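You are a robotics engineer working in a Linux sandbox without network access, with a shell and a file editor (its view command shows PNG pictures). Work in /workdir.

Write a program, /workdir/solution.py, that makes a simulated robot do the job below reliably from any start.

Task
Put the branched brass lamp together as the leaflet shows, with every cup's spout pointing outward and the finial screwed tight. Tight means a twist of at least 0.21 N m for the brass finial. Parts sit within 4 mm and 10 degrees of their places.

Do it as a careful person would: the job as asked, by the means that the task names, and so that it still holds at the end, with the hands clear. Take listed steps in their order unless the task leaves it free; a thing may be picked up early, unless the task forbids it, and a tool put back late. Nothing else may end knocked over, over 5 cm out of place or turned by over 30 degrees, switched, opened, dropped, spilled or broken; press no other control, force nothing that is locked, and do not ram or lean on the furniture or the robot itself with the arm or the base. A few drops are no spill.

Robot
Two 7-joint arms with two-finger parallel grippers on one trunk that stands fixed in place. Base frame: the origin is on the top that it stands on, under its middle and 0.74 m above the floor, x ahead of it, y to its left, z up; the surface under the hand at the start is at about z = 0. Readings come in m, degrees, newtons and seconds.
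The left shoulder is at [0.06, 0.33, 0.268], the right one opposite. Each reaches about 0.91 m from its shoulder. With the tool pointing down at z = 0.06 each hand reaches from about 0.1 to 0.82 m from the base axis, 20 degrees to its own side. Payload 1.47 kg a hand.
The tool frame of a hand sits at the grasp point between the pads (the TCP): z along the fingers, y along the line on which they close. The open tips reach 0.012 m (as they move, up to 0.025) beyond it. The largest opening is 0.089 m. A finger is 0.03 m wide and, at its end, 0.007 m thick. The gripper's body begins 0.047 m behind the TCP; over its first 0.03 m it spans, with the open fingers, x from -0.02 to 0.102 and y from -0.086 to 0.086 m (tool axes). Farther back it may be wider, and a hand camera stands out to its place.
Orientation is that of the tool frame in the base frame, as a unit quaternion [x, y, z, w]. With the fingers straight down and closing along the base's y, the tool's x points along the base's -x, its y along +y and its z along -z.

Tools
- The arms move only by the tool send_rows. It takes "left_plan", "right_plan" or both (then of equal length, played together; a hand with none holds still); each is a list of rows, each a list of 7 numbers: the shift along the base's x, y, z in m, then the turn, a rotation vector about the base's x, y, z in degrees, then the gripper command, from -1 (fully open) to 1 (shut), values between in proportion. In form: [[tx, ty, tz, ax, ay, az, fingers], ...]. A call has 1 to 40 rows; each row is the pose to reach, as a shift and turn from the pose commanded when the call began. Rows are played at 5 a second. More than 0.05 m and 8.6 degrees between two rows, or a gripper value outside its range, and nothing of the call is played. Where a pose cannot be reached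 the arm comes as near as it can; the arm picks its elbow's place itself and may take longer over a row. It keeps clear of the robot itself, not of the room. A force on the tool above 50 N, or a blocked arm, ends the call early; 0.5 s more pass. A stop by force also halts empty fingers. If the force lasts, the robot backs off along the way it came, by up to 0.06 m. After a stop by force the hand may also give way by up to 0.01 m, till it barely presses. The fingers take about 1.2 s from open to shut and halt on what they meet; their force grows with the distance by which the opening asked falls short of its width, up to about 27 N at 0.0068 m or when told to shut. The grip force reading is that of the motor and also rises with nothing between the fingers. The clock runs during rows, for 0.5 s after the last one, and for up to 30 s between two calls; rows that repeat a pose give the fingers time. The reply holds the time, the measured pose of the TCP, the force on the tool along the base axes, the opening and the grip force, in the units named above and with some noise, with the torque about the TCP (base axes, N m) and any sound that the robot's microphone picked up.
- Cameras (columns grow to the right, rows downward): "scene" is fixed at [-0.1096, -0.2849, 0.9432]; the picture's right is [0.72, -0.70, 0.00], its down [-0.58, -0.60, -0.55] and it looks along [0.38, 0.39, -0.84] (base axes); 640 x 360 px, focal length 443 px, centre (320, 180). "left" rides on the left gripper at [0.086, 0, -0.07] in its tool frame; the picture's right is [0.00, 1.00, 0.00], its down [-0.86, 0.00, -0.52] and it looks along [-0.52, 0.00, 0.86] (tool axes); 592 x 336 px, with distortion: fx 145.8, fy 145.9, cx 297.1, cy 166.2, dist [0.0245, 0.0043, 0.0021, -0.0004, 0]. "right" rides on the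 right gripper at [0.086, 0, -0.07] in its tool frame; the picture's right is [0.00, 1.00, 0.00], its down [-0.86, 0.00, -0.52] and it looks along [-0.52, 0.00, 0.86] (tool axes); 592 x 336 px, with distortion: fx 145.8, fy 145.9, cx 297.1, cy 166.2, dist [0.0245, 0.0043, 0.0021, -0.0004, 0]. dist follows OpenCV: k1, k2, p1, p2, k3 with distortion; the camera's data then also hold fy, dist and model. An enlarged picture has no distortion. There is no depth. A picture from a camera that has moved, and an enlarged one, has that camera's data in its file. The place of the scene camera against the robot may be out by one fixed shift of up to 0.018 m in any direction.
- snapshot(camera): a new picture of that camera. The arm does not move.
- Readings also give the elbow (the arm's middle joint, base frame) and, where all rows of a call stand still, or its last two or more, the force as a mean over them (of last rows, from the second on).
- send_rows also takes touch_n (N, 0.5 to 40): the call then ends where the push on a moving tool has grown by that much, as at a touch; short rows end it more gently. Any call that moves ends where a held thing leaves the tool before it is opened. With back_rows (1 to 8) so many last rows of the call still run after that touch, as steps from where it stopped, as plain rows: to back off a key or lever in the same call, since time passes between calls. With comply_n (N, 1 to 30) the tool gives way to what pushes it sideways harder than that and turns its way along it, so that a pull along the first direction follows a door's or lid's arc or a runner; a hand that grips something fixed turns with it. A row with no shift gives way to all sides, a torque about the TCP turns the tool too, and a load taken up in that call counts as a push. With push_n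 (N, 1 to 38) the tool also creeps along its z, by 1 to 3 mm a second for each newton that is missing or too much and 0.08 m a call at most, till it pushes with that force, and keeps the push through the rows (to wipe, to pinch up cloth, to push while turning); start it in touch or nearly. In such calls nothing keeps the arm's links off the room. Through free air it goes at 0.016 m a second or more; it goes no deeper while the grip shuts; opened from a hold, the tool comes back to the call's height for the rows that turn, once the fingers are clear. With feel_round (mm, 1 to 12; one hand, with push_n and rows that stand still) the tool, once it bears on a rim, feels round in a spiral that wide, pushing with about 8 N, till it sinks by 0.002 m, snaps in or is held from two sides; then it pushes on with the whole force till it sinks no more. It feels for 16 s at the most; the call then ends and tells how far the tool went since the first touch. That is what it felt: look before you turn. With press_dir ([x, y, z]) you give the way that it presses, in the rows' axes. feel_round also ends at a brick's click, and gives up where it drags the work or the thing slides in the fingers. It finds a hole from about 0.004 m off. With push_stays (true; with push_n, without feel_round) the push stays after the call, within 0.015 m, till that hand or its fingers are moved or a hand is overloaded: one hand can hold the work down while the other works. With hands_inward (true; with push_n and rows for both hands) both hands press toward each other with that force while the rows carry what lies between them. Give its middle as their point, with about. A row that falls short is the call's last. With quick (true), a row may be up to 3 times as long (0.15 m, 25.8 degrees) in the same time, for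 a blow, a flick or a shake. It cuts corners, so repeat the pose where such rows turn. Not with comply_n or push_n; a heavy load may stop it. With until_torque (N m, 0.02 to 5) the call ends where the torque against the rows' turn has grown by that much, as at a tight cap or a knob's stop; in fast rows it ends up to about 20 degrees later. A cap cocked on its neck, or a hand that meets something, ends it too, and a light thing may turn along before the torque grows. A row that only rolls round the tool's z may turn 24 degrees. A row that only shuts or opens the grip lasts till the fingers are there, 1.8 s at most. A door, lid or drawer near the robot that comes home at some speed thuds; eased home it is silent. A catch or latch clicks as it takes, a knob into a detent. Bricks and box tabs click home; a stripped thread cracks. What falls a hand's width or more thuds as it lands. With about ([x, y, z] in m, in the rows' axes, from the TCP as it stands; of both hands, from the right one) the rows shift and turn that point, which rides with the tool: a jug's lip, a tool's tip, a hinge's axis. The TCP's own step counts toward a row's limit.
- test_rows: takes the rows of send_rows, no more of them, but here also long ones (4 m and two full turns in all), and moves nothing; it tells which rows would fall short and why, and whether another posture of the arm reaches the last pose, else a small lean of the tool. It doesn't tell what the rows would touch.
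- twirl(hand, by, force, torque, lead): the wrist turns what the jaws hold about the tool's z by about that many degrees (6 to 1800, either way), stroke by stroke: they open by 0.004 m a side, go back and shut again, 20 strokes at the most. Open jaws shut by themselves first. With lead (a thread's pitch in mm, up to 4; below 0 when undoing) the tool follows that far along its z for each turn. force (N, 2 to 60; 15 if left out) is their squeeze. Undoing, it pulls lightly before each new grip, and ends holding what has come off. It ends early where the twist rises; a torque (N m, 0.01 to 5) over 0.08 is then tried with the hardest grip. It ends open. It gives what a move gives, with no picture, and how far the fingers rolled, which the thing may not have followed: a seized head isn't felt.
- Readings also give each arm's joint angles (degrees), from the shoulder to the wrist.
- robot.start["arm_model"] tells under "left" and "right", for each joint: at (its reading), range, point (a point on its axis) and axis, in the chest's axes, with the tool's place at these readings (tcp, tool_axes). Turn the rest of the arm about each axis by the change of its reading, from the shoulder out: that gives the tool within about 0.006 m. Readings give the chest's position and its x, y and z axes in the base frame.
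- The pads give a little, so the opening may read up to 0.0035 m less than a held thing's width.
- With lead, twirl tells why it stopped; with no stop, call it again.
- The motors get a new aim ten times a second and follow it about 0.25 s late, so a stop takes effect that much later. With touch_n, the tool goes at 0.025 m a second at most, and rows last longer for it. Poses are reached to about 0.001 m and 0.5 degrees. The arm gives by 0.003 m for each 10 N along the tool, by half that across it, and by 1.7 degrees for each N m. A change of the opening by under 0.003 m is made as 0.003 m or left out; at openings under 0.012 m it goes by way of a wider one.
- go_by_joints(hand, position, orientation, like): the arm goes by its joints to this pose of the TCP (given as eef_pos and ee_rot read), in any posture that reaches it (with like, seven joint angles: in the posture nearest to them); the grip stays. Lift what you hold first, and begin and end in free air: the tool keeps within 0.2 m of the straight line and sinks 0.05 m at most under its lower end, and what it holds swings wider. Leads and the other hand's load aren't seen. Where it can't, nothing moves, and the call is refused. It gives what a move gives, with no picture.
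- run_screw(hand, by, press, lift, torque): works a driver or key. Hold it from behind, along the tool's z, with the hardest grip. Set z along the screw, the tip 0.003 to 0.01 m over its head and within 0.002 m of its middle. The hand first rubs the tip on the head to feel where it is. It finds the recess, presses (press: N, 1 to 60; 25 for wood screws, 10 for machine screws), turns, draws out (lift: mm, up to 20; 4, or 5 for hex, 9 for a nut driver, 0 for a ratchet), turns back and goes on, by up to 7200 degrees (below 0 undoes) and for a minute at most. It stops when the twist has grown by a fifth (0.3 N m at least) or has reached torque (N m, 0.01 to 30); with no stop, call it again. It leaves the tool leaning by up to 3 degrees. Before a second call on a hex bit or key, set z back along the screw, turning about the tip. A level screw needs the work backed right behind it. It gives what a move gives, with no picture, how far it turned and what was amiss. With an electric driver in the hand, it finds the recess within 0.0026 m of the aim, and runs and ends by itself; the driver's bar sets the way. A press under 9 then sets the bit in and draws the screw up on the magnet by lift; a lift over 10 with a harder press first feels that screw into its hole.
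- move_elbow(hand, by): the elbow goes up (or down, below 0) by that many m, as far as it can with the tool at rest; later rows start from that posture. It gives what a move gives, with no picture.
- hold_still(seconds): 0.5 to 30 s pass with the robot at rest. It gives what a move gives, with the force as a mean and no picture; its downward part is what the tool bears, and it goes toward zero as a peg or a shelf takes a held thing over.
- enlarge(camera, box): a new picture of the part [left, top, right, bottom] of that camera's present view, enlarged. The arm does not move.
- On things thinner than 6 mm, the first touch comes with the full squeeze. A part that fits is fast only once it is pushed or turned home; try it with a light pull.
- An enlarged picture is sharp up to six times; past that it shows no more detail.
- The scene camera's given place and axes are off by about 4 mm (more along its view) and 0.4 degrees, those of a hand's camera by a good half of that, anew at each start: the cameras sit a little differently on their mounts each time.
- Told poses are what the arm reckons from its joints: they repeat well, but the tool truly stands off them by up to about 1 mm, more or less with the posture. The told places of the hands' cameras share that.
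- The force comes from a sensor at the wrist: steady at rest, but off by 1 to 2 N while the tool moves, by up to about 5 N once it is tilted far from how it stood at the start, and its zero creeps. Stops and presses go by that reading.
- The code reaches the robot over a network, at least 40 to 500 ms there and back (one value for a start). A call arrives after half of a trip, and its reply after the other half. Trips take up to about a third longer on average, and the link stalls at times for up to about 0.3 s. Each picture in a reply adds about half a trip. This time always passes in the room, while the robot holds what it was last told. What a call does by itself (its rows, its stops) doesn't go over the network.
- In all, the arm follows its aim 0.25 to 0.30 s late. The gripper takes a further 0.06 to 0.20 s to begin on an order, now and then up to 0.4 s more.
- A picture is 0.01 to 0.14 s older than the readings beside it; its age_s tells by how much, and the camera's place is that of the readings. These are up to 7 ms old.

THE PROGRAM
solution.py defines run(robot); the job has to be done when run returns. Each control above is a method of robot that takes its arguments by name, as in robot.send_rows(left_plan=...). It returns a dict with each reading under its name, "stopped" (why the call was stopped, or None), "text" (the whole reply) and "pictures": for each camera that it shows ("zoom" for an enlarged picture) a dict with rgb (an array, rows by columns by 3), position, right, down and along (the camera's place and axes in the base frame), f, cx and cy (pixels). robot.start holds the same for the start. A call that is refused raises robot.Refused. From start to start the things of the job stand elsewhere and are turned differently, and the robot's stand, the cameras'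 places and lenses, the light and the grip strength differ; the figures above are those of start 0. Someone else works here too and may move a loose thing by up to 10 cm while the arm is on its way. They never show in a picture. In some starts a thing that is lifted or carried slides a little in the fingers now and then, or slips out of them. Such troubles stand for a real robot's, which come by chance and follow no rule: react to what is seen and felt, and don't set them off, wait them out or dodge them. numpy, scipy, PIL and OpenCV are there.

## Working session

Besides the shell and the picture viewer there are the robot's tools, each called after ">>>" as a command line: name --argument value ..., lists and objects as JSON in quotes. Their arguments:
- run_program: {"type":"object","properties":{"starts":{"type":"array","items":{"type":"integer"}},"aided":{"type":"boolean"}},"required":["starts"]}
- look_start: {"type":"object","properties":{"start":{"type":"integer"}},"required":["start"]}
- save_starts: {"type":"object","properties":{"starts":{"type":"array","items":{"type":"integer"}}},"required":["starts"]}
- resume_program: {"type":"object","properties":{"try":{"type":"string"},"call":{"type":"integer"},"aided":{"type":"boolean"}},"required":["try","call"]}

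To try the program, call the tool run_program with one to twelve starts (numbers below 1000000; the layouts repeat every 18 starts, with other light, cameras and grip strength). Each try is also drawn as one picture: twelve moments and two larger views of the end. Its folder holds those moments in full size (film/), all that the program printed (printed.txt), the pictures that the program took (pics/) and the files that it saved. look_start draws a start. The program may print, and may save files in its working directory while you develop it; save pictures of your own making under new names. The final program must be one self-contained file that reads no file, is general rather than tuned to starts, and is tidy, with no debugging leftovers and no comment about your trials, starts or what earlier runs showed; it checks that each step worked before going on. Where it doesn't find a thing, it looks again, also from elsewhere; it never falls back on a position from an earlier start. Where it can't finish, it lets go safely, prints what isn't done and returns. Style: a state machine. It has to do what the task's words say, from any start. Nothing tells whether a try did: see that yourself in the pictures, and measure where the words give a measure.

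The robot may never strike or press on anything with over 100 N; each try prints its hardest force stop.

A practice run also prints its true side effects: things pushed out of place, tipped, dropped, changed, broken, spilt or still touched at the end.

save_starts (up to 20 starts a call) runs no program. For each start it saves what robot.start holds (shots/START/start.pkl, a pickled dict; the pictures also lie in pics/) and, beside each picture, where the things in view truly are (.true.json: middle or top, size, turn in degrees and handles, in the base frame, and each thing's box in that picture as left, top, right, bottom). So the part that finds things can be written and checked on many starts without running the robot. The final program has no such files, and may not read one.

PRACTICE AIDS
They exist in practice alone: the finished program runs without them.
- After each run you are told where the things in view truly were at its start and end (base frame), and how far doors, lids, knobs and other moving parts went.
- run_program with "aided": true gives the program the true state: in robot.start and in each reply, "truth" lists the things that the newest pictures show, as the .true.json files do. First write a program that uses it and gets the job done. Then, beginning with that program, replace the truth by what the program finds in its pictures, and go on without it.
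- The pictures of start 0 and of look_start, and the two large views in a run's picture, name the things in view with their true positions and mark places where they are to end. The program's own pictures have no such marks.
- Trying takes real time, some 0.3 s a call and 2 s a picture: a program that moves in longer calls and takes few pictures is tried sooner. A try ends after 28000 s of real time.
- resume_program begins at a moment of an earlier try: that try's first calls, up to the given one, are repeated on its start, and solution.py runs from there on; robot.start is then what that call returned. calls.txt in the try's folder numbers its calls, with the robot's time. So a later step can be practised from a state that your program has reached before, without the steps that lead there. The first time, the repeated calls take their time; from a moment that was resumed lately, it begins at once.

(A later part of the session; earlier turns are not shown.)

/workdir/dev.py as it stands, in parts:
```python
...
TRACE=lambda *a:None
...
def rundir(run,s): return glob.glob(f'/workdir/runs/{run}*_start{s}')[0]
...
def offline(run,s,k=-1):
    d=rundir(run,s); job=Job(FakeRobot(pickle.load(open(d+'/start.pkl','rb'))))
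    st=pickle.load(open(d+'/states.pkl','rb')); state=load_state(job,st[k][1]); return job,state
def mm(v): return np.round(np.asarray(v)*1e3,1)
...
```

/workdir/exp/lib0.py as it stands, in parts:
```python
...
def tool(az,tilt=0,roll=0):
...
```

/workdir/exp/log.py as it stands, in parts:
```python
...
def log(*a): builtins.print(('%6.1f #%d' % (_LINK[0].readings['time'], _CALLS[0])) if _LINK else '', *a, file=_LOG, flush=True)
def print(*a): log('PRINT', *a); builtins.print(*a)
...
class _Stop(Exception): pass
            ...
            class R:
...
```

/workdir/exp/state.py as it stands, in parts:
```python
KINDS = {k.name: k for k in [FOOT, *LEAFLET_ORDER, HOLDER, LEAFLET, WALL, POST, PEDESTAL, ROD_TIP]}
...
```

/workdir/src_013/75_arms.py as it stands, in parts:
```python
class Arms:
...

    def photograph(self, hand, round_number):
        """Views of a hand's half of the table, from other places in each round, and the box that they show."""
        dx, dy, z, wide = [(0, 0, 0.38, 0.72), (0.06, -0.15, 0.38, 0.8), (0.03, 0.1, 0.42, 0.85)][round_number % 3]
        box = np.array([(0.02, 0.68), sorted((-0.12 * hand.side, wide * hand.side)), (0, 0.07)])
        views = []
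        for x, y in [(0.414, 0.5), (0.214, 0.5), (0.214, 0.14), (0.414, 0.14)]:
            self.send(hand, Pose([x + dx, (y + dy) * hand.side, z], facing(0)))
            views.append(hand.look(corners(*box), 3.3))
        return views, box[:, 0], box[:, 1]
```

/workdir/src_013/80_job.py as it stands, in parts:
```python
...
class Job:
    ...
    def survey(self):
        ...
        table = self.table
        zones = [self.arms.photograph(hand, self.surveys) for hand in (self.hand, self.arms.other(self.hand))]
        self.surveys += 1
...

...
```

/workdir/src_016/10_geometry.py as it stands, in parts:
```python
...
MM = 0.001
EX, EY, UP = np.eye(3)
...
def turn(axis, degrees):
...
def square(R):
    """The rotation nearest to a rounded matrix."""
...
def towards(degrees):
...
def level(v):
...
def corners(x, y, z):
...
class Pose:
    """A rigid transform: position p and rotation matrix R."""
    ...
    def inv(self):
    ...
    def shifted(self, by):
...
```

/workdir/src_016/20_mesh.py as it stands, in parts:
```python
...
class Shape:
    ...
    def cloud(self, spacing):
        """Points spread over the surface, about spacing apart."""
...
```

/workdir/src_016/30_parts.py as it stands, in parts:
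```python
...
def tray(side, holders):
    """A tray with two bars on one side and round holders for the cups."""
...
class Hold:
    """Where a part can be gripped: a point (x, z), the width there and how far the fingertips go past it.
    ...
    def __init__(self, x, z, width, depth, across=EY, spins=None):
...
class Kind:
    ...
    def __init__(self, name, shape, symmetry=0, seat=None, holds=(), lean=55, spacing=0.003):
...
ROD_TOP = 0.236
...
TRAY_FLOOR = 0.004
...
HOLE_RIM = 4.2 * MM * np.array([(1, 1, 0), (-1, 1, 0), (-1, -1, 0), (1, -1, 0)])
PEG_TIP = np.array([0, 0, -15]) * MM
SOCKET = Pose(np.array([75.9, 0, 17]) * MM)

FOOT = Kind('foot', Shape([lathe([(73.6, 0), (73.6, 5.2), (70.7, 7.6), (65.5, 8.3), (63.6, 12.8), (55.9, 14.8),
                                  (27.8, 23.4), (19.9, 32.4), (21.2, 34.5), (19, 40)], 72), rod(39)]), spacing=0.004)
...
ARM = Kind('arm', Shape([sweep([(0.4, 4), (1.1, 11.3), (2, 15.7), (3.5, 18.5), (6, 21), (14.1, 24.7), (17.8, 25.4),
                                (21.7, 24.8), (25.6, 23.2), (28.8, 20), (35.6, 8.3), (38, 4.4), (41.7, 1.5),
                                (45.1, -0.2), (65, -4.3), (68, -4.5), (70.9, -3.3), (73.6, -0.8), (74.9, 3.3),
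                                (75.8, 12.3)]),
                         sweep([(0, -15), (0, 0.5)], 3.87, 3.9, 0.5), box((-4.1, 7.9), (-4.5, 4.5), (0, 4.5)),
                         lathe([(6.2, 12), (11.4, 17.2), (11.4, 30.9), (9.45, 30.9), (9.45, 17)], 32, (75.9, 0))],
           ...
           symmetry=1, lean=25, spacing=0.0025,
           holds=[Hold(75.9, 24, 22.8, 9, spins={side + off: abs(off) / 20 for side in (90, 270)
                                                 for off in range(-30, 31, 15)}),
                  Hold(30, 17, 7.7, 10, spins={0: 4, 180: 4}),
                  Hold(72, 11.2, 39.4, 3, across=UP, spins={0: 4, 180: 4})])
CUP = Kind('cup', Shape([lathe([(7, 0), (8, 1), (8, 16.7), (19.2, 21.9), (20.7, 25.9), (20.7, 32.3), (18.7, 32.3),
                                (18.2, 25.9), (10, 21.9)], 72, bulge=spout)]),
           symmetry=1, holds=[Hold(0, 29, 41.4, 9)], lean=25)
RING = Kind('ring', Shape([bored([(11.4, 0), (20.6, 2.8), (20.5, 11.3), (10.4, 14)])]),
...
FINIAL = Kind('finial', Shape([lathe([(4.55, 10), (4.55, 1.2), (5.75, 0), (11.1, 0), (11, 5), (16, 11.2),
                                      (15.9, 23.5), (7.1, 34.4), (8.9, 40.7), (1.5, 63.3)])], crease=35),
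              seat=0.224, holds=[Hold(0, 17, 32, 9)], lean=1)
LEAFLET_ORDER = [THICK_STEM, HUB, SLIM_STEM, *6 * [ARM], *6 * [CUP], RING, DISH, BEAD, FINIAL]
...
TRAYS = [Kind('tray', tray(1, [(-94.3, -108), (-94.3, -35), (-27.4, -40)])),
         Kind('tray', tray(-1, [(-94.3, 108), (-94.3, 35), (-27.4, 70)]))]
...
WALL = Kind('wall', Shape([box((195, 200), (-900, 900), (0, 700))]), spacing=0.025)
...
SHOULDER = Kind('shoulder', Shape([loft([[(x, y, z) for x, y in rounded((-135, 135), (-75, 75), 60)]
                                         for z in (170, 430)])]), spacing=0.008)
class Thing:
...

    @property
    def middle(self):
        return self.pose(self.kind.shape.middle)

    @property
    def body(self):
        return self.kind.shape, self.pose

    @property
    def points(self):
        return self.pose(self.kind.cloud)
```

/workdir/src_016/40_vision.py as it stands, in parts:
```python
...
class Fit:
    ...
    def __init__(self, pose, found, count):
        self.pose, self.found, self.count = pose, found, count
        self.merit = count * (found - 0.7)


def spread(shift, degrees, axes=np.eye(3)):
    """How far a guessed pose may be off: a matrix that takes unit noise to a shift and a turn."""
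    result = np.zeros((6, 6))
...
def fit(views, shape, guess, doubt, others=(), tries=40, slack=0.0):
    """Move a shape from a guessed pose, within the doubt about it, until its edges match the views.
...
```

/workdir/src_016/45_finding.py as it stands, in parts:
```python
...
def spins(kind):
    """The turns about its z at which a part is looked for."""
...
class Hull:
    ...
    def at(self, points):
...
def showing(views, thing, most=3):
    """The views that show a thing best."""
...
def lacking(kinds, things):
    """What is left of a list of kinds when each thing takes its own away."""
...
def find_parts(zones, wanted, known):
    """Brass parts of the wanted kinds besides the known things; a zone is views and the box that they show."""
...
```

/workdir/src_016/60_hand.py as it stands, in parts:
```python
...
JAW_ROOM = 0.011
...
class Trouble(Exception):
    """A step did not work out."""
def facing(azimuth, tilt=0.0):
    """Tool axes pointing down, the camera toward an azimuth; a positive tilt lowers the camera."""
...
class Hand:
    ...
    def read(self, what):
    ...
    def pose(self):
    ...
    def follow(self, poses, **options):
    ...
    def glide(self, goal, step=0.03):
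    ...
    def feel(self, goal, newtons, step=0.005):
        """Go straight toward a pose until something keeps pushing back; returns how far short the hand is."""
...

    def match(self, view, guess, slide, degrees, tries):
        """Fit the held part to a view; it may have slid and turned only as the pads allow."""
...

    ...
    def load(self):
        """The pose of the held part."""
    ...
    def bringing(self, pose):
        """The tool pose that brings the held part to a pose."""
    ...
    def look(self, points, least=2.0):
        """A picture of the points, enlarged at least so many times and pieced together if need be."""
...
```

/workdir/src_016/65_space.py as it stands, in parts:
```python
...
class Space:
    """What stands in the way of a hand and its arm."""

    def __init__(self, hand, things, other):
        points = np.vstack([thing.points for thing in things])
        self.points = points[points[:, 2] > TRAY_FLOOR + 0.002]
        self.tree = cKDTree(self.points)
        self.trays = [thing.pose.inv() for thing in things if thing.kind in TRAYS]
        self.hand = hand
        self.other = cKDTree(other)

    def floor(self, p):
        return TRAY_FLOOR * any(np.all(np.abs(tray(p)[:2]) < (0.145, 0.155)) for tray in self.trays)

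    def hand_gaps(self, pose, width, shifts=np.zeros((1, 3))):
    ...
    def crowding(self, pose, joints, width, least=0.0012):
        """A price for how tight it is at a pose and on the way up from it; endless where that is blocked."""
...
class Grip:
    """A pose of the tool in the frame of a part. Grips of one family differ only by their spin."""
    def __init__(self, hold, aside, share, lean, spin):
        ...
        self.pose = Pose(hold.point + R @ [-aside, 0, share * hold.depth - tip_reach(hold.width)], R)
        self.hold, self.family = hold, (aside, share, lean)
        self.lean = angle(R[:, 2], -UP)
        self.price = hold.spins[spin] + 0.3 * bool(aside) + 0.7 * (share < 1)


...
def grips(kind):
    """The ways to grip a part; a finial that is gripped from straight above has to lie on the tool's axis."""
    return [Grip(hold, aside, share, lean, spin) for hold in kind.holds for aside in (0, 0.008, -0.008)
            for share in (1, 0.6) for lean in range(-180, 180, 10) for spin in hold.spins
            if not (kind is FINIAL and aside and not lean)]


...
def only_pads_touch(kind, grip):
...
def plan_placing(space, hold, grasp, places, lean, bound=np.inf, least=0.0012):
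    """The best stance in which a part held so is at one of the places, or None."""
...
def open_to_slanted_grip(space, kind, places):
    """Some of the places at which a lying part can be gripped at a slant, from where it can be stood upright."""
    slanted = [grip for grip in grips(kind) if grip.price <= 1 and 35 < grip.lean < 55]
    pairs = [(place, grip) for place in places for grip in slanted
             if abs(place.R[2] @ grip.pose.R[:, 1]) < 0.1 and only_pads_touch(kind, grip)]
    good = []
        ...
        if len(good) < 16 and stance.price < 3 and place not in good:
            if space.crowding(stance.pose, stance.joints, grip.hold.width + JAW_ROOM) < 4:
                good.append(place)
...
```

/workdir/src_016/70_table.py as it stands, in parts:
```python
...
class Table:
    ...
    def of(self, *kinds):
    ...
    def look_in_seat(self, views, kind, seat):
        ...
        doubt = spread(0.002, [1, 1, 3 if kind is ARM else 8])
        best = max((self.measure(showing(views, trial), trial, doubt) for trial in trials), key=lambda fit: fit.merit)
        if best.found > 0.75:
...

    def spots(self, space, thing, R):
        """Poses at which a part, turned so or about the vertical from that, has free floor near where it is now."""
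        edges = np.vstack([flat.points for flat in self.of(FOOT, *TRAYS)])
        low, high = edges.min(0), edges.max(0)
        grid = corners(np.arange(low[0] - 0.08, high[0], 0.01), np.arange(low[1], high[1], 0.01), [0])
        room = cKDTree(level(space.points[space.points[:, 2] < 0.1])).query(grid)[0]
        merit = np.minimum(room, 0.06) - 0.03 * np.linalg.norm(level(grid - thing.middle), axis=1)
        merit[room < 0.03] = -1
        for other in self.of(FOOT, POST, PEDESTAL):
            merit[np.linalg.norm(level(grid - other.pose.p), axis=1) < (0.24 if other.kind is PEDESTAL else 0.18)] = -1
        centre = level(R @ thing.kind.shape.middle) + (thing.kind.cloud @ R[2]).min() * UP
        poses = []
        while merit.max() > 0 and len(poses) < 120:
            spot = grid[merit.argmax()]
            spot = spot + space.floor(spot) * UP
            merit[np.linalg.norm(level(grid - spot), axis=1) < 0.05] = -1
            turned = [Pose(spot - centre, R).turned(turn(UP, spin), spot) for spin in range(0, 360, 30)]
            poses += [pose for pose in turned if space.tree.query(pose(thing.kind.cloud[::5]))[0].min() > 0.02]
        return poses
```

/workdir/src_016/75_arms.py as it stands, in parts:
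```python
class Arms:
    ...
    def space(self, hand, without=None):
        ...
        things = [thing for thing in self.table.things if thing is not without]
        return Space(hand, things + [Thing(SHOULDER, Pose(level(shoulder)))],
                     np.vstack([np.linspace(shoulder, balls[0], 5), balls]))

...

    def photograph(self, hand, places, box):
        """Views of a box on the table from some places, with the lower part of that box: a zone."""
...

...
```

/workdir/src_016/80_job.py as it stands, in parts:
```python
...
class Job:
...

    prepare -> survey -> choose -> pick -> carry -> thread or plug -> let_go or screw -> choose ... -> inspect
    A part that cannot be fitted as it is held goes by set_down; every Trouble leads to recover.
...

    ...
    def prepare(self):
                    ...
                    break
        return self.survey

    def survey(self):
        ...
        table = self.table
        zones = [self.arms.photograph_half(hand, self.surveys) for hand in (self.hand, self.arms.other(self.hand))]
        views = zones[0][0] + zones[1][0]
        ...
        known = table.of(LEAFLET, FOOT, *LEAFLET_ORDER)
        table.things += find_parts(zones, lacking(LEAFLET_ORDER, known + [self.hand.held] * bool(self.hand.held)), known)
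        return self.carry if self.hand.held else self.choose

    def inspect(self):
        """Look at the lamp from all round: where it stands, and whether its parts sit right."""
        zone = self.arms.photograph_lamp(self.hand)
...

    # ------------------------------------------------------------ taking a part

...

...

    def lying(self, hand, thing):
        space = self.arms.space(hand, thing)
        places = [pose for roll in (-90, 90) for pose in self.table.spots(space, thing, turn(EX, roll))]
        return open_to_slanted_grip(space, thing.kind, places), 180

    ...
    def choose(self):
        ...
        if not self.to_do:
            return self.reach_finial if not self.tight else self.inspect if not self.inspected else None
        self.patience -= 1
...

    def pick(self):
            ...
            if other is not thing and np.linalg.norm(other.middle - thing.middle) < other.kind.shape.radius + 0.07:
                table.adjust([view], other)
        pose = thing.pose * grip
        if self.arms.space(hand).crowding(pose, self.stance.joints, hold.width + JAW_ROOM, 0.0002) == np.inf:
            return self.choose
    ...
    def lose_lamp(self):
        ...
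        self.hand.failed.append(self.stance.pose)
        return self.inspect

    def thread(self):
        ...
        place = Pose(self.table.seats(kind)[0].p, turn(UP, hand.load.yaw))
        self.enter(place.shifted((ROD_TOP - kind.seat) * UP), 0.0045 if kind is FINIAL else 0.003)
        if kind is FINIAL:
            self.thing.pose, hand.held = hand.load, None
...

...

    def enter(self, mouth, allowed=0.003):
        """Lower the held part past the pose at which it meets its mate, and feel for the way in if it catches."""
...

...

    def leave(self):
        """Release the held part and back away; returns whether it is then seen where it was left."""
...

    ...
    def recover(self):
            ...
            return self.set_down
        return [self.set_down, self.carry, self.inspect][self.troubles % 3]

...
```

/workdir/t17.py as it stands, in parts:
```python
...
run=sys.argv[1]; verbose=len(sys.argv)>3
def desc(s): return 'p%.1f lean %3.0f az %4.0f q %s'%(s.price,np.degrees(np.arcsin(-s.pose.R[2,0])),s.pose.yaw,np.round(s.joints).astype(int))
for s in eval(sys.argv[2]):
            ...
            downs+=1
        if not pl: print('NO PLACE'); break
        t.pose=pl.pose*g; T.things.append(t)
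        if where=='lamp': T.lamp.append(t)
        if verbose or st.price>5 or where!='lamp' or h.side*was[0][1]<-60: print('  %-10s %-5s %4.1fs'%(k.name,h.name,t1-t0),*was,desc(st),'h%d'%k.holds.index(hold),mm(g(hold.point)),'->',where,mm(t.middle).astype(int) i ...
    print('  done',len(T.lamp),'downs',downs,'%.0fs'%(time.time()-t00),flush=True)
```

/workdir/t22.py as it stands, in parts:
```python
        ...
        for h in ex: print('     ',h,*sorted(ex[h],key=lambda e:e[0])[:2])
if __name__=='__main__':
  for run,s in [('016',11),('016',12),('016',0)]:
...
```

```bash
cd /workdir && python3 - <<'EOF'
import re
def sub(f,a,b,n=1):
    s=open(f).read(); assert s.count(a)>=1,(f,a); open(f,'w').write(s.replace(a,b) if n==0 else s.replace(a,b,n))
f='src/30_parts.py'
sub(f,"""           holds=[Hold(75.9, 24, 22.8, 9, spins={side + off: abs(off) / 20 for side in (90, 270)
                                                 for off in range(-30, 31, 15)}),
                  Hold(30, 17, 7.7, 10, spins={0: 4, 180: 4}),
                  Hold(72, 11.2, 39.4, 3, across=UP, spins={0: 4, 180: 4})])""",
"""           holds=[Hold(75.9, 24, 22.8, 9, spins={side + off: abs(off) / 20 for side in (90, 270)
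                                                 for off in (-30, -15, -5, 0, 5, 15, 30)}),
                  Hold(30, 17, 7.7, 10, spins=MAKESHIFT),
                  Hold(33.5, 11.6, 10.7, 4, across=(0.79, 0, 0.62), spins=MAKESHIFT),
                  Hold(1.9, -2, 12, 3.5, across=EX, spins=MAKESHIFT),
                  Hold(72, 11.2, 39.4, 3, across=UP, spins=MAKESHIFT)])""")
sub(f,"""SOCKET = Pose(np.array([75.9, 0, 17]) * MM)
""","""SOCKET = Pose(np.array([75.9, 0, 17]) * MM)
MAKESHIFT = {0: 3, 180: 3}
""")
sub(f,"PEG_TIP = np.array([0, 0, -15]) * MM\n","")
sub(f,"holds=[Hold(0, 29, 41.4, 9)], lean=25)","holds=[Hold(0, 29, 41.4, 9), Hold(0, 7, 16, 6)], lean=25)")

f='src/65_space.py'
sub(f,"""        self.price = hold.spins[spin] + 0.3 * bool(aside) + 0.7 * (share < 1)
""","""        self.price = hold.spins[spin] + 40 * abs(aside) + 1.8 * (1 - share)
""")
sub(f,"""    return [Grip(hold, aside, share, lean, spin) for hold in kind.holds for aside in (0, 0.008, -0.008)
            for share in (1, 0.6) for lean in range(-180, 180, 10) for spin in hold.spins
            if not (kind is FINIAL and aside and not lean)]""",
"""    shifts = [(aside, share) for aside in (0, 0.008, -0.008) for share in (1, 0.6)] + [(0.011, 0.45), (-0.011, 0.45)]
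    return [Grip(hold, aside, share, lean, spin) for hold in kind.holds for aside, share in shifts
            for lean in range(-180, 180, 10) for spin in hold.spins if not (kind is FINIAL and aside and not lean)]""")
sub(f,"""        self.hold, self.family = hold, (aside, share, lean)""","""        self.hold, self.family = hold, (hold, aside, share, lean)""")
sub(f,"""    slanted = [grip for grip in grips(kind) if grip.price <= 1 and 35 < grip.lean < 55]
    pairs = [(place, grip) for place in places for grip in slanted
             if abs(place.R[2] @ grip.pose.R[:, 1]) < 0.1 and only_pads_touch(kind, grip)]""",
"""    slanted = [grip for grip in grips(kind) if grip.hold is kind.holds[0] and 35 < grip.lean < 55]
    pairs = [(place, grip) for place in places for grip in slanted
             if abs(place.R[2] @ grip.pose.R[:, 1]) < 0.05 and only_pads_touch(kind, grip)]""")
sub(f,"""            if space.crowding(stance.pose, stance.joints, grip.hold.width + JAW_ROOM) < 4:""",
"""            if space.crowding(stance.pose, stance.joints, grip.hold.width + JAW_ROOM, 0.003) < 3:""")
sub(f,"""    def __init__(self, hand, things, other):
        points = np.vstack([thing.points for thing in things])
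        self.points = points[points[:, 2] > TRAY_FLOOR + 0.002]
        self.tree = cKDTree(self.points)
        self.trays = [thing.pose.inv() for thing in things if thing.kind in TRAYS]
        self.hand = hand
        self.other = cKDTree(other)

    def floor(self, p):
        return TRAY_FLOOR * any(np.all(np.abs(tray(p)[:2]) < (0.145, 0.155)) for tray in self.trays)
""","""    def __init__(self, hand, things, floor, other):
        points = np.vstack([thing.points for thing in things])
        self.points = points[points[:, 2] > TRAY_FLOOR + 0.002]
        self.tree = cKDTree(self.points)
        self.hand, self.floor = hand, floor
        self.other = cKDTree(other)
""")

f='src/75_arms.py'
sub(f,"""        return Space(hand, things + [Thing(SHOULDER, Pose(level(shoulder)))],
""","""        return Space(hand, things + [Thing(SHOULDER, Pose(level(shoulder)))], self.table.floor,
""")
s=open(f).read(); s=s[:s.index("    def photograph(self")]+'''    def photograph(self, hand, round_number):
        """A zone: views of a hand's half of the table, from other places and farther out in each round."""
        dx, dy, z, wide = [(0, 0, 0.38, 0.72), (0.06, -0.15, 0.38, 0.8), (0.03, 0.1, 0.42, 0.85)][round_number % 3]
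        box = [(0.02, 0.68), sorted((-0.12 * hand.side, wide * hand.side)), (0, 0.07)]
        views = []
        for x, y in [(0.414, 0.5), (0.214, 0.5), (0.214, 0.14), (0.414, 0.14)]:
            self.send(hand, Pose([x + dx, (y + dy) * hand.side, z], facing(0)))
            views.append(hand.look(corners(*box), 3.3))
        return views, *np.transpose(box)


'''
open(f,'w').write(s)

f='src/70_table.py'
sub(f,"""    @property
    def foot(self):
        return self.lamp[0]
""","""    @property
    def foot(self):
        return self.lamp[0]

    def floor(self, points):
        \"\"\"The height of the table or of the tray under some points.\"\"\"
        within = [np.all(np.abs(tray.pose.inv()(points)[..., :2]) < (0.135, 0.145), -1) for tray in self.of(*TRAYS)]
        return TRAY_FLOOR * np.any(within, 0)

    def ground(self, thing):
        \"\"\"Raise a part that seems to be sunk into the floor.\"\"\"
        points = thing.points
        thing.pose = thing.pose.shifted((self.floor(points) - points[:, 2]).max(initial=0) * UP)
""")
s=open(f).read(); s=s[:s.index("    def spots(self")]+'''    def spots(self, space, thing, R):
        """Poses at which a part, turned so or about the vertical from that, has free floor in easy reach."""
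        edges = np.vstack([flat.points for flat in self.of(FOOT, *TRAYS)])
        low, high = edges.min(0) - [0.08, 0.18, 0], edges.max(0) + [0.14, 0, 0]
        grid = corners(np.arange(low[0], high[0], 0.01), np.arange(low[1], high[1], 0.01), [0])
        room = cKDTree(level(space.points[space.points[:, 2] < 0.1])).query(grid)[0]
        reach, from_lamp, away = (np.linalg.norm(level(grid - p), axis=1) for p in
                                  (space.hand.chain.point[0], self.foot.pose.p, thing.middle))
        merit = np.minimum(room, 0.08) - 0.3 * np.maximum(np.abs(reach - 0.42) - 0.1, 0) - 0.02 * away
        merit[(room < 0.03) | (from_lamp < 0.18) | (away < 0.03)] = -1
        centre = level(R @ thing.kind.shape.middle) + (thing.kind.cloud @ R[2]).min() * UP
        poses = []
        while merit.max() > -0.1 and len(poses) < 60:
            spot = grid[merit.argmax()]
            spot = spot + self.floor(spot) * UP
            merit[np.linalg.norm(level(grid - spot), axis=1) < 0.05] = -1
            turned = [Pose(spot - centre, R).turned(turn(UP, spin), spot) for spin in range(0, 360, 30)]
            poses += [pose for pose in turned if space.tree.query(pose(thing.kind.cloud[::5]))[0].min() > 0.02]
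        return poses


'''
open(f,'w').write(s)

f='src/60_hand.py'
s=open(f).read(); a,b=s.index("    def match(self"),s.index("    @property\n    def load")
s=s[:a]+'''    def match(self, view, guess, slide, degrees):
        """Fit the held part to a view; it may have slid and turned only as the pads allow."""
        across, along, view.load = view.tool.R[:, 1], guess.R @ self.hold.axes[:, 2], []
        axes = square(np.c_[np.cross(across, along), across, along])
        return fit([view], self.held.kind.shape, guess,
                   spread([slide, 0.0005, slide], [degrees / 4, degrees, degrees], axes))

    def regard(self, view):
        """Measure from a view how the held part lies in the fingers, however it has slid or swivelled."""
        part, kind = view.tool * self.grasp, self.held.kind
        slid = [part.shifted(-slide * UP) for slide in (-0.004, 0, 0.004, 0.008, 0.012)]
        swivelled = [guess.turned(turn(view.tool.R[:, 1], lean) @ turn(part.R[:, 2], spin), guess(self.hold.point))
                     for guess in slid[1::2] for lean in (0, -20, 20, -45, 45)
                     for spin in {ARM: (0, -20, 20, -40, 40), CUP: spins(CUP)}.get(kind, [0])]
        result = self.match(view, part, 0.002, 3)
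        for guesses, good in [(slid, 0.88), (swivelled, 0.72)]:
            if result.found < good:
                rough = best_fit(self.match(view, guess, 0.003, 6) for guess in guesses)
                result = best_fit([result, self.match(view, rough.pose, 0.002, 3)])
        TRACE('regard', self, view, result)
        if result.found < 0.65:
            raise Trouble(f'the {kind.name} is not seen in the fingers')
        self.grasp = view.tool.inv() * result.pose
        view.load = [(kind.shape, result.pose)]

    def find_load(self):
        """Look widely round the fingers for the held part; returns whether it is seen."""
        try:
            self.regard(self.look(self.pose(corners((-0.06, 0.06), (-0.1, 0.1), (-0.02, 0.09))), 2.5))
        except Trouble:
            return False
        return True

'''+s[b:]
open(f,'w').write(s)

f='src/40_vision.py'
sub(f,"""        self.pose, self.found, self.count = pose, found, count
        self.merit = count * (found - 0.7)
""","""        self.pose, self.found, self.count = pose, found, count


def best_fit(fits):
    return max(fits, key=lambda result: result.count * (result.found - 0.45))
""")
sub('src/70_table.py',"best = max((self.measure(showing(views, trial), trial, doubt) for trial in trials), key=lambda fit: fit.merit)",
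 "best = best_fit(self.measure(showing(views, trial), trial, doubt) for trial in trials)")

f='src/80_job.py'
s=open(f).read(); a,b=s.index("    def inspect(self"),s.index("    # ------------------------------------------------------------ taking a part")
open(f,'w').write(s[:a]+s[b:])
sub(f,"choose ... -> inspect","choose ... -> survey")
sub(f,"self.arms.photograph_half(hand","self.arms.photograph(hand")
sub(f,"""        table.things += find_parts(zones, lacking(LEAFLET_ORDER, known + [self.hand.held] * bool(self.hand.held)), known)
""","""        table.things += find_parts(zones, lacking(LEAFLET_ORDER, known + [self.hand.held] * bool(self.hand.held)), known)
        for thing in table.loose(*LEAFLET_ORDER):
            table.ground(thing)
        self.inspected = True
""")
sub(f,"self.inspect if not self.inspected else None","self.survey if not self.inspected else None")
sub(f,"        return self.inspect\n","        return self.survey\n")
sub(f,"[self.set_down, self.carry, self.inspect]","[self.set_down, self.carry, self.survey]")
sub(f,"""        places = [pose for roll in (-90, 90) for pose in self.table.spots(space, thing, turn(EX, roll))]
""","""        rests = [turn(EY, -5.2) @ turn(EX, roll) for roll in (-90, 90)] if thing.kind is ARM else [turn(EY, -90)]
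        places = [pose for R in rests for pose in self.table.spots(space, thing, R)]
""")
sub(f,"""                table.adjust([view], other)
""","""                table.adjust([view], other)
        table.ground(thing)
""")
sub(f,"""        self.enter(place.shifted((ROD_TOP - kind.seat) * UP), 0.0045 if kind is FINIAL else 0.003)
""","""        self.enter(place.shifted((ROD_TOP - kind.seat) * UP))
""")
s=open(f).read(); a,b=s.index("    def enter(self"),s.index("    def leave(self")
s=s[:a]+'''    def enter(self, mouth):
        """Lower the held part past the pose at which it meets its mate, and feel for the way in if it catches."""
        hand = self.hand
        depth, enough = (0.006, 0.0015) if hand.held.kind is FINIAL else (0.008, 0.006)
        hand.glide(hand.bringing(mouth.shifted(0.012 * UP)))
        hand.glide(hand.bringing(mouth.shifted(0.004 * UP)))
        short = hand.feel(hand.bringing(mouth.shifted(-depth * UP)), 2.5, 0.002)
        TRACE('entry', self, mouth, short)
        if depth - short < enough:
            hand.follow([hand.pose] * 2, push_n=8, feel_round=3, press_dir=[0, 0, -1])
            TRACE('round', self, mouth, short)
            if hand.load.p[2] > mouth.p[2] - 0.001:
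                raise Trouble(f'the {hand.held.kind.name} does not go in')

    def seat(self, place):
        """Lower the held part until it is borne, which has to be at its place."""
        hand, kind = self.hand, self.hand.held.kind
        for height, newtons, step in [(0.006, 8, 0.005), (-0.0015, 3, 0.002)]:
            goal = hand.pose.shifted((place.p[2] + height - hand.load.p[2]) * UP)
            if goal.p[2] < hand.pose.p[2] - 0.001 and hand.feel(goal, newtons, step) > 0.002:
                break
        TRACE('seated', self, place, 0)
        if hand.load.p[2] > place.p[2] + 0.0025:
            hand.regard(hand.look(around(Thing(kind, hand.load)), 3))
        if hand.load.p[2] > place.p[2] + 0.0035:
            raise Trouble(f'the {kind.name} does not come to rest at its place')

'''+s[b:]
open(f,'w').write(s)
EOF
cat > t24.py <<'EOF'
from dev import *
import types
def test(run,s,ns):
    V=views(run,s); job,_=offline(run,s,-1); h=job.hand
    for n in ns:
        v=V[n]; k=KINDS[v.info['held'][0]]; h.held=Thing(k,Pose()); h.hold=k.holds[0]; g0=h.grasp=Pose(*v.info['held'][1]); t=time.time()
        def tr(w,hh,vv,r):
            g=v.tool.inv()*r.pose; print(s,n,k.name,'found %.2f n %d'%(r.found,r.count),mm(g(h.hold.point)),'was',mm(g0(h.hold.point)),np.round(Rotation.from_matrix(g.R@g0.R.T).as_rotvec(degrees=True),1),'%.1fs'%(time.time()-t))
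        globals()['TRACE']=tr
        try: h.regard(v)
        except Trouble as e: print('   ',e)
test('016',15,[41,43,44,46,47,48,49]); test('016',12,[16,17,18,19,20]); test('016',7,[16,17,19])
EOF
python3 t24.py
```

```text
(no output)
```

```bash
cd /workdir && python3 t24.py; echo rc $?; tail -5 src/75_arms.py; python3 -c "
from dev import *
print('ok')"
```

```text
rc 0
            self.send(hand, Pose([x + dx, (y + dy) * hand.side, z], facing(0)))
            views.append(hand.look(corners(*box), 3.3))
        return views, *np.transpose(box)


ok
```

```bash
cd /workdir && sed -i "s/globals()\['TRACE'\]=tr/import dev; dev.TRACE=tr/" t24.py && python3 t24.py
```

```text
15 41 arm found 0.93 n 188 [11.1 -0.3 26.4] was [ 8.5  0.  19.4] [ 5.5  3.8 -1.6] 0.2s
15 43 arm found 0.95 n 188 [11.4 -0.4 25.7] was [10.8 -0.5 33.3] [ 5.9  6.2 -0.4] 0.2s
15 44 arm found 0.96 n 188 [11.5 -0.3 25.6] was [10.8 -0.5 33.3] [ 6.   6.2 -0. ] 0.2s
15 46 arm found 0.85 n 188 [11.5 -0.4 25.7] was [ 9.7  0.  28.5] [ 1.  -1.2  0.6] 0.2s
15 47 arm found 0.92 n 188 [11.6 -0.3 25.6] was [11.5 -0.4 25.8] [ 0.1 -0.4 -0.2] 0.0s
15 48 arm found 0.90 n 185 [11.   0.1 25.2] was [11.6 -0.3 25.6] [-6.  -1.2  1.9] 0.2s
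15 49 arm found 0.93 n 185 [11.2  0.1 25.1] was [11.6 -0.3 25.6] [-5.9 -1.1  1.9] 0.2s
12 16 hub found 0.91 n 94 [ 7.9 -0.1 16. ] was [ 8.1  0.  14.9] [ 0.4  0.9 -0.1] 0.0s
12 17 hub found 0.91 n 116 [ 7.7  0.1 18.3] was [ 8.  -0.1 15.9] [-0.2  2.6  0.2] 0.0s
12 18 hub found 0.91 n 116 [ 7.7  0.1 18.2] was [ 7.7  0.1 18.3] [-0.3  0.  -0.1] 0.0s
12 19 hub found 0.92 n 118 [ 8.6  0.2 14.7] was [ 7.7  0.1 18.3] [ 0.7 -4.4  0.3] 0.1s
12 20 hub found 0.92 n 118 [ 8.5  0.3 14.8] was [ 8.6  0.2 14.6] [1.  0.2 1. ] 0.0s
7 16 hub found 0.97 n 135 [ 8.1 -0.1 17.3] was [ 7.8 -0.  18.1] [ 0.1  0.1 -0.2] 0.0s
7 17 hub found 0.97 n 223 [11.5 -0.1 23.2] was [ 8.1 -0.1 17.3] [-0.1 -1.1  0.2] 0.0s
7 19 hub found 0.94 n 225 [14.2 -0.1 27.4] was [11.5 -0.1 23.2] [0.2 0.1 0.1] 0.0s
```

```bash
cd /workdir && python3 t19.py 016 12 16 17 19 20
```

```text
(no output)
```

View /workdir/m0.png

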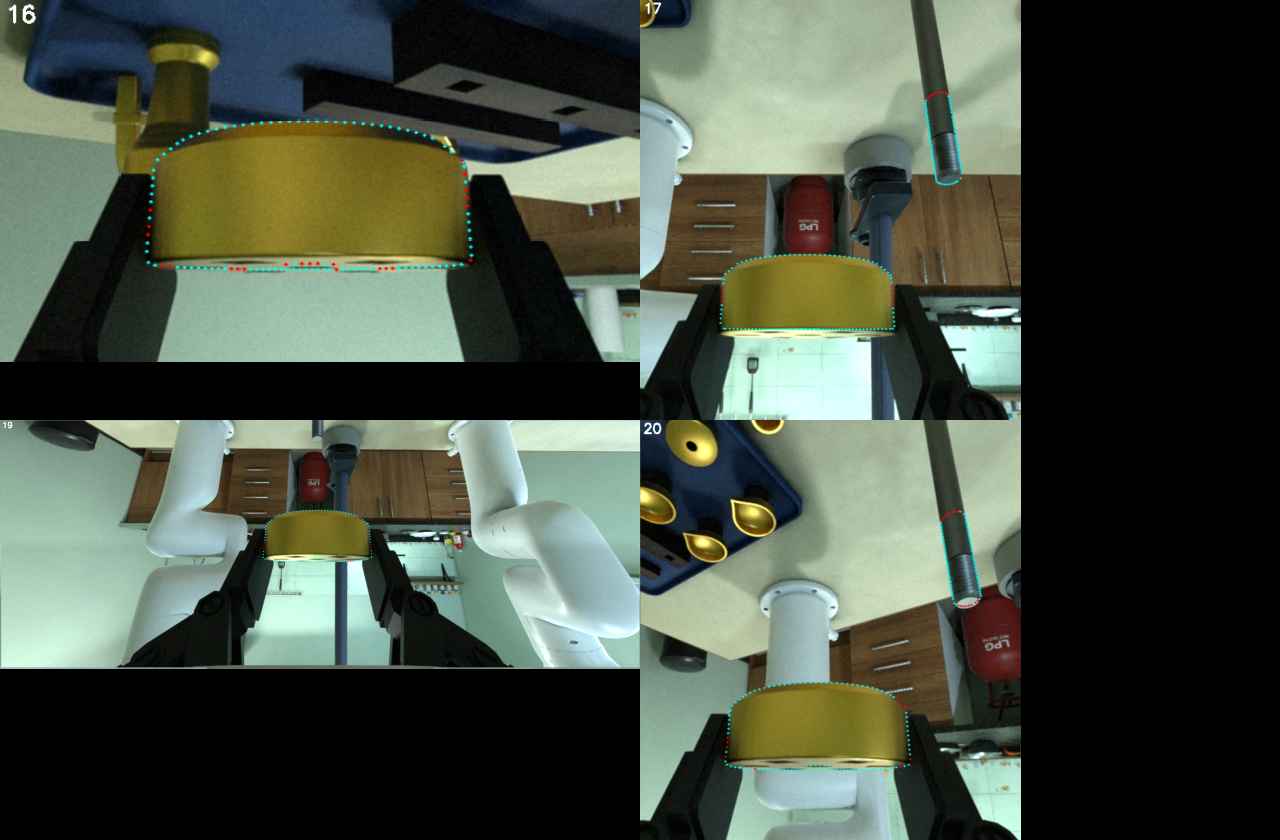

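```bash
cd /workdir && sed -i 's/result = self.match(view, part, 0.002, 3)$/result = self.match(view, part, 0.001, 1.5)/' src/60_hand.py && cat > t24.py <<'EOF'
from dev import *
import dev
def test(run,s):
    V=views(run,s); job,_=offline(run,s,-1); h=job.hand; last=None; F=[]
    for n,v in enumerate(V):
        if not v.info['held']: last=None; continue
        k=KINDS[v.info['held'][0]]
        old=[Pose(*p) for nm,p in v.info['fits'] if nm==k.name]
        if not old: continue
        h.held=Thing(k,Pose()); g0=h.grasp=last or Pose(*v.info['held'][1]); h.hold=min(k.holds,key=lambda H:abs(H.width-v.info['width']))
        def tr(w,hh,vv,r):
            g=v.tool.inv()*r.pose; go=v.tool.inv()*old[-1]; d=np.linalg.norm(g(k.cloud)-go(k.cloud),axis=1).max(); F.append(r.found)
            if k.symmetry!=1: d=np.linalg.norm(g(np.outer([0,.02],UP))-go(np.outer([0,.02],UP)),axis=1).max()
            if d>.0008 or r.found<.85: print(s,n,k.name,'found %.2f n %d'%(r.found,r.count),mm(g(h.hold.point)),'old',mm(go(h.hold.point)),'was',mm(g0(h.hold.point)),np.round(Rotation.from_matrix(g.R@go.R.T).as_rotvec(degrees=True),1),mm(d))
        dev.TRACE=tr
        try: h.regard(v); last=h.grasp
        except Trouble as e: print('   ',e)
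    print(s,len(F),np.percentile(F,[0,10,50]))
for s in (0,5,7,11,12,15): test('016',s)
EOF
python3 t24.py
```

```text
0 64 [0.871  0.9195 0.9475]
5 61 arm found 0.95 n 168 [-8.8 -0.3 19.5] old [-9.4 -0.3 20.5] was [-8.3 -0.3 19.2] [1.  1.4 0.7] 1.8
5 67 [0.8986 0.9241 0.9565]
7 49 [0.8807 0.9144 0.9609]
11 26 [0.9341 0.9495 0.9774]
12 16 hub found 0.96 n 117 [ 8.4  0.1 14.9] old [ 8.  -0.1 15.9] was [ 8.1  0.  14.9] [-0.4 -0.6  0. ] 1.2
12 17 hub found 0.92 n 117 [ 8.6  0.2 14.8] old [ 7.7  0.1 18.3] was [ 8.4  0.1 14.9] [-0.3 -3.6 -0.2] 4.1
12 18 hub found 0.90 n 117 [ 8.5  0.2 14.7] old [ 7.7  0.1 18.3] was [ 8.6  0.2 14.8] [-0.1 -3.6 -0. ] 4.1
12 27 [0.8956 0.9068 0.9365]
15 41 arm found 0.93 n 188 [11.1 -0.3 26.4] old [10.8 -0.5 33.3] was [ 8.5  0.  19.4] [ 5.7  6.5 -0.3] 9.4
15 43 arm found 0.95 n 188 [11.3 -0.4 25.8] old [10.9 -0.7 31.9] was [11.1 -0.3 26.4] [ 5.   4.9 -0.2] 8.0
15 44 arm found 0.95 n 188 [11.5 -0.3 25.6] old [ 9.7  0.  28.5] was [11.3 -0.4 25.8] [ 1.2 -1.3  0.4] 3.9
15 48 arm found 0.90 n 185 [11.   0.1 25.2] old [10.4 -0.3 28.6] was [11.7 -0.3 25.5] [-6.7 58.7 -1.9] 45.4
15 49 arm found 0.93 n 185 [11.1  0.1 25.1] old [ 9.5  0.2 27.3] was [11.   0.1 25.2] [-29.4   7.6 -68.6] 103.6
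15 128 cup found 0.94 n 201 [-0.6 -0.2 15.7] old [-1.  -0.2 16.1] was [-0.3 -0.  15.4] [0.6 0.4 0.8] 1.1
15 76 [0.861  0.8933 0.9422]
```

```bash
cd /workdir && cat > t25.py <<'EOF'
from dev import *
from scipy.optimize import minimize
from collections import Counter
LAY=[('016',0),('011',1),('011',2),('011',3),('011',4),('016',5),('011',6),('016',7),('011',8),('013',9),('013',10),('016',11),('016',12),('013',13),('013',14),('016',15)]
def first(run,s):
    st=pickle.load(open(rundir(run,s)+'/states.pkl','rb'))
    job,_=offline(run,s,[i for i,(c,d) in enumerate(st) if d['state']=='choose'][0])
    for t in job.table.loose(*LEAFLET_ORDER): job.table.ground(t)
    return job
def com(k):
    c=k.shape.points[k.shape.faces]; v=np.linalg.det(c); return (c.sum(1)/4*v[:,None]).sum(0)/v.sum()
FINE={}
def fine(k):
    if k not in FINE: FINE[k]=k.shape.cloud(.0012 if k in LEAFLET_ORDER else .002)
    return FINE[k]
def field(T,without):
    H=np.zeros((500,900))
    for t in T.things:
        if t is without or t.kind in (WALL,): continue
        p=t.pose(fine(t.kind)); p=p[p[:,2]<.08]; c=np.round((p[:,:2]-[-.1,-.9])/.002).astype(int); ok=np.all((c>=0)&(c<H.shape),1)
        np.maximum.at(H,tuple(c[ok].T),p[ok,2])
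    return cv2.morphologyEx(H,cv2.MORPH_CLOSE,np.ones((3,3),np.uint8))
def settle(H,k,xy,R):
    P=fine(k)-com(k)
    def z(R):
        q=P@R.T; c=np.round((q[:,:2]+xy-[-.1,-.9])/.002).astype(int); return (H[c[:,0],c[:,1]]-q[:,2]).max()
    cur=z(R)
    for step in (2,1,.4):
        for _ in range(90):
            tr=[turn(towards(a),step)@R for a in range(0,360,20)]; zs=[z(r) for r in tr]
            if min(zs)>cur-2e-5*step: break
            cur=min(zs); R=tr[int(np.argmin(zs))]
    return Pose(np.r_[xy,cur]-R@com(k),R)
def desc(s): return 'p%.1f lean %3.0f az %4.0f q %s'%(s.price,np.degrees(np.arcsin(-s.pose.R[2,0])),s.pose.yaw,np.round(s.joints).astype(int))
def fit_next(job,rng,log):
    T=job.table; n0=len(T.lamp); moves=0
    while len(T.lamp)==n0 and moves<7:
        t0=time.time()
        try: job.choose()
        except Trouble as e: log.append('  NO WAY'); return -1
        h,t,st=job.hand,job.thing,job.stance; k=t.kind; g=st.pose.inv()*t.pose; T.things.remove(t); hold=st.hold; t1=time.time()
        pl=k is job.to_do[0] and plan_placing(job.arms.space(h),hold,g,T.places(k),k.lean+6,least=.0004); where='lamp'; was=(mm(t.middle).astype(int),round(t.pose.tilt),round(t.pose.yaw))
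        if not pl:
            for aim in (job.upright,job.lying):
                pl=plan_placing(job.arms.space(h),hold,g,aim(h,t)[0],180,least=.0004); where=aim.__name__
                if pl: break
            moves+=1
        if not pl: log.append('  NO PLACE'); return -2
        t.pose=pl.pose*g; T.things.append(t); job.patience=24
        if where=='lamp': T.lamp.append(t)
        else:
            t.pose=settle(field(T,t),k,t.pose(com(k))[:2],t.pose.R); t.pose=t.pose.turned(turn(rng.normal(size=3),1),t.middle).shifted(rng.normal(size=3)*.0006); T.ground(t)
        log.append(' '.join(str(x) for x in ('  %-10s %-5s %4.1fs'%(k.name,h.name,t1-t0),*was,desc(st),'h%d'%k.holds.index(hold),mm(g(hold.point)),'->',where,mm(t.middle).astype(int) if where!='lamp' else '',desc(pl))))
    return moves if len(T.lamp)>n0 else -3
def stage(job,kind,rng):
    T=job.table; idx=[i for i,k in enumerate(LEAFLET_ORDER) if k is kind]; n=rng.choice(idx)
    for k in LEAFLET_ORDER[:n]:
        ts=T.loose(k); t=ts[rng.integers(len(ts))] if ts else Thing(k,Pose())
        if not ts: T.things.append(t)
        pl=T.places(k); t.pose=pl[rng.integers(len(pl))]; T.lamp.append(t)
    ts=T.loose(kind); t=ts[rng.integers(len(ts))]
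    for o in ts:
        if o is not t: T.things.remove(o)
    return t
def case(kind,seed):
    rng=np.random.default_rng(seed); job=first(*LAY[rng.integers(len(LAY))]); T=job.table
    if not T.loose(kind): return None,None
    t=stage(job,kind,rng); H=field(T,t)
    while True:
        if kind is ARM:
            tray=T.of(*TRAYS)[rng.integers(2)]; side=np.sign(tray.pose.p[1]); xy=tray.pose(np.array([rng.uniform(-.2,.2),side*rng.uniform(-.17,.2),0]))[:2]
            R=turn(UP,rng.uniform(0,360))@turn(EX,rng.choice([0,0,90,-90,90,-90,180]))
        else:
            xy=t.middle[:2]+rng.normal(size=2)*.025; R=Rotation.random(random_state=int(rng.integers(1e6))).as_matrix()
        t.pose=settle(H,kind,xy,R)
        others=[o for o in T.things if o is not t and o.kind not in TRAYS]
        if cKDTree(np.vstack([o.points for o in others])).query(t.points)[0].min()>.003 and t.points[:,2].max()<.075 and (t.points[:,2]-T.floor(t.points)).min()<.004: break
    t.pose=t.pose.turned(turn(rng.normal(size=3),1),t.middle).shifted(rng.normal(size=3)*.0008); T.ground(t)
    return job,rng
if __name__=='__main__':
    kind=KINDS[sys.argv[1]]; C=Counter()
    for seed in eval(sys.argv[2]):
        job,rng=case(kind,seed)
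        if not job: continue
        t=job.table.loose(kind)[0]; head=('seed',seed,mm(t.middle).astype(int),'tilt',round(t.pose.tilt),'yaw',round(t.pose.yaw)); log=[]
        r=fit_next(job,rng,log); C[r]+=1
        if r<0 or r>2 or len(sys.argv)>3: print(*head,'->',r); print('\n'.join(log),flush=True)
    print(kind.name,sorted(C.items()))
EOF
(OMP_NUM_THREADS=1 timeout 560 python3 t25.py arm 'range(0,50)' > o1.txt 2>&1 &  OMP_NUM_THREADS=1 timeout 560 python3 t25.py cup 'range(0,25)' > o2.txt 2>&1; wait); cut -c1-220 o1.txt; cut -c1-220 o2.txt
```

```text
seed 16 [487 217  30] tilt 172 yaw -71 -> -1
  NO WAY
seed 22 [480 499  28] tilt 174 yaw 20 -> -1
  NO WAY
seed 34 [354 405  22] tilt 178 yaw -33 -> -1
  NO WAY
seed 42 [ 185 -384   20] tilt 99 yaw 133 -> -1
  cup        right  8.5s [ 238 -349   20] 0 4 p1.3 lean  30 az    4 q [ -3  -8   0 160  -4  58  -4] h0 [-0.   0.  14.7] -> upright [ 357 -610   16] p0.3 lean  30 az  -30 q [-40  28  -1 111  -5  70  -7]
  NO WAY
seed 44 [151 546  22] tilt 179 yaw 58 -> -1
  NO WAY
seed 45 [ 278 -393   24] tilt 140 yaw -47 -> -1
  NO WAY
seed 47 [355 116  30] tilt 172 yaw -89 -> -1
  cup        left  21.2s [326 179  20] 0 0 p0.5 lean  20 az  -30 q [ 30   4   0 144   0  51   0] h0 [ 0.  -0.  14.7] -> upright [568 320  16] p0.2 lean  20 az  -60 q [ 10  30  -3 107 -17  56 -41]
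  NO WAY
seed 48 [ 385 -254   36] tilt 166 yaw -83 -> -1
  dish       right  8.2s [ 425 -144   17] 0 36 p1.1 lean   0 az   51 q [ 27   9   0 142   1  29 -25] h0 [-0.   0.  17.9] -> upright [ 574 -305   12] p0.2 lean  -0 az  -15 q [  3  25   0 119   0  36  18]
  bead       right  8.5s [ 439 -255   12] 0 0 p2.1 lean  20 az   30 q [ 14  17  -1 129  -7  54 -11] h0 [11.   0.  22.4] -> upright [ 533 -435    8] p0.1 lean  20 az   -0 q [-10  33  -1 104  -4  63  -9]
  finial     right  5.5s [ 439 -325   35] 0 0 p0.5 lean  20 az   15 q [  3  17  -1 128  -5  54  -9] h0 [-0.  -0.  15.6] -> upright [ 443 -504   31] p0.2 lean  20 az  -15 q [-23  24   0 118  -3  58  -6]
  NO WAY
arm [(-1, 8), (0, 19), (1, 16), (2, 7)]
seed 3 [280 360  27] tilt 120 yaw 166 -> -1
  NO WAY
seed 4 [310 152  18] tilt 61 yaw -177 -> -1
  ring       left  17.4s [316 238  13] 0 0 p2.6 lean  30 az   45 q [  4   2   1 152  30  51  25] h0 [11.   0.  21.3] -> upright [561 330   7] p0.4 lean  30 az   45 q [-10  40   3  94  17  71  29]
  NO WAY
seed 5 [192 334  21] tilt 89 yaw -54 -> -1
  NO WAY
seed 11 [290 232  24] tilt 80 yaw -122 -> -1
  ring       left   9.1s [329 262  11] 0 0 p2.9 lean  30 az   30 q [  2   7   1 146  19  55  18] h0 [11.  -0.  21.3] -> upright [564 394   7] p0.4 lean  30 az   60 q [-19  39   4  96  19  69  33]
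  NO WAY
seed 14 [344 331  28] tilt 154 yaw -104 -> -1
  ring       left  19.9s [329 262  11] 0 0 p3.2 lean  20 az   75 q [  6  -7   0 163  38  34  47] h0 [11.  -0.  21.3] -> upright [563 445   7] p0.2 lean  20 az   45 q [-18  37   2  98   9  63  23]
  NO WAY
seed 16 [300 368  16] tilt 62 yaw 144 -> -1
  NO WAY
seed 19 [300 -89  22] tilt 80 yaw -39 -> -1
  NO WAY
seed 23 [244 422  28] tilt 139 yaw -176 -> -1
  NO WAY
cup [(-1, 8), (0, 8), (1, 9)]
```

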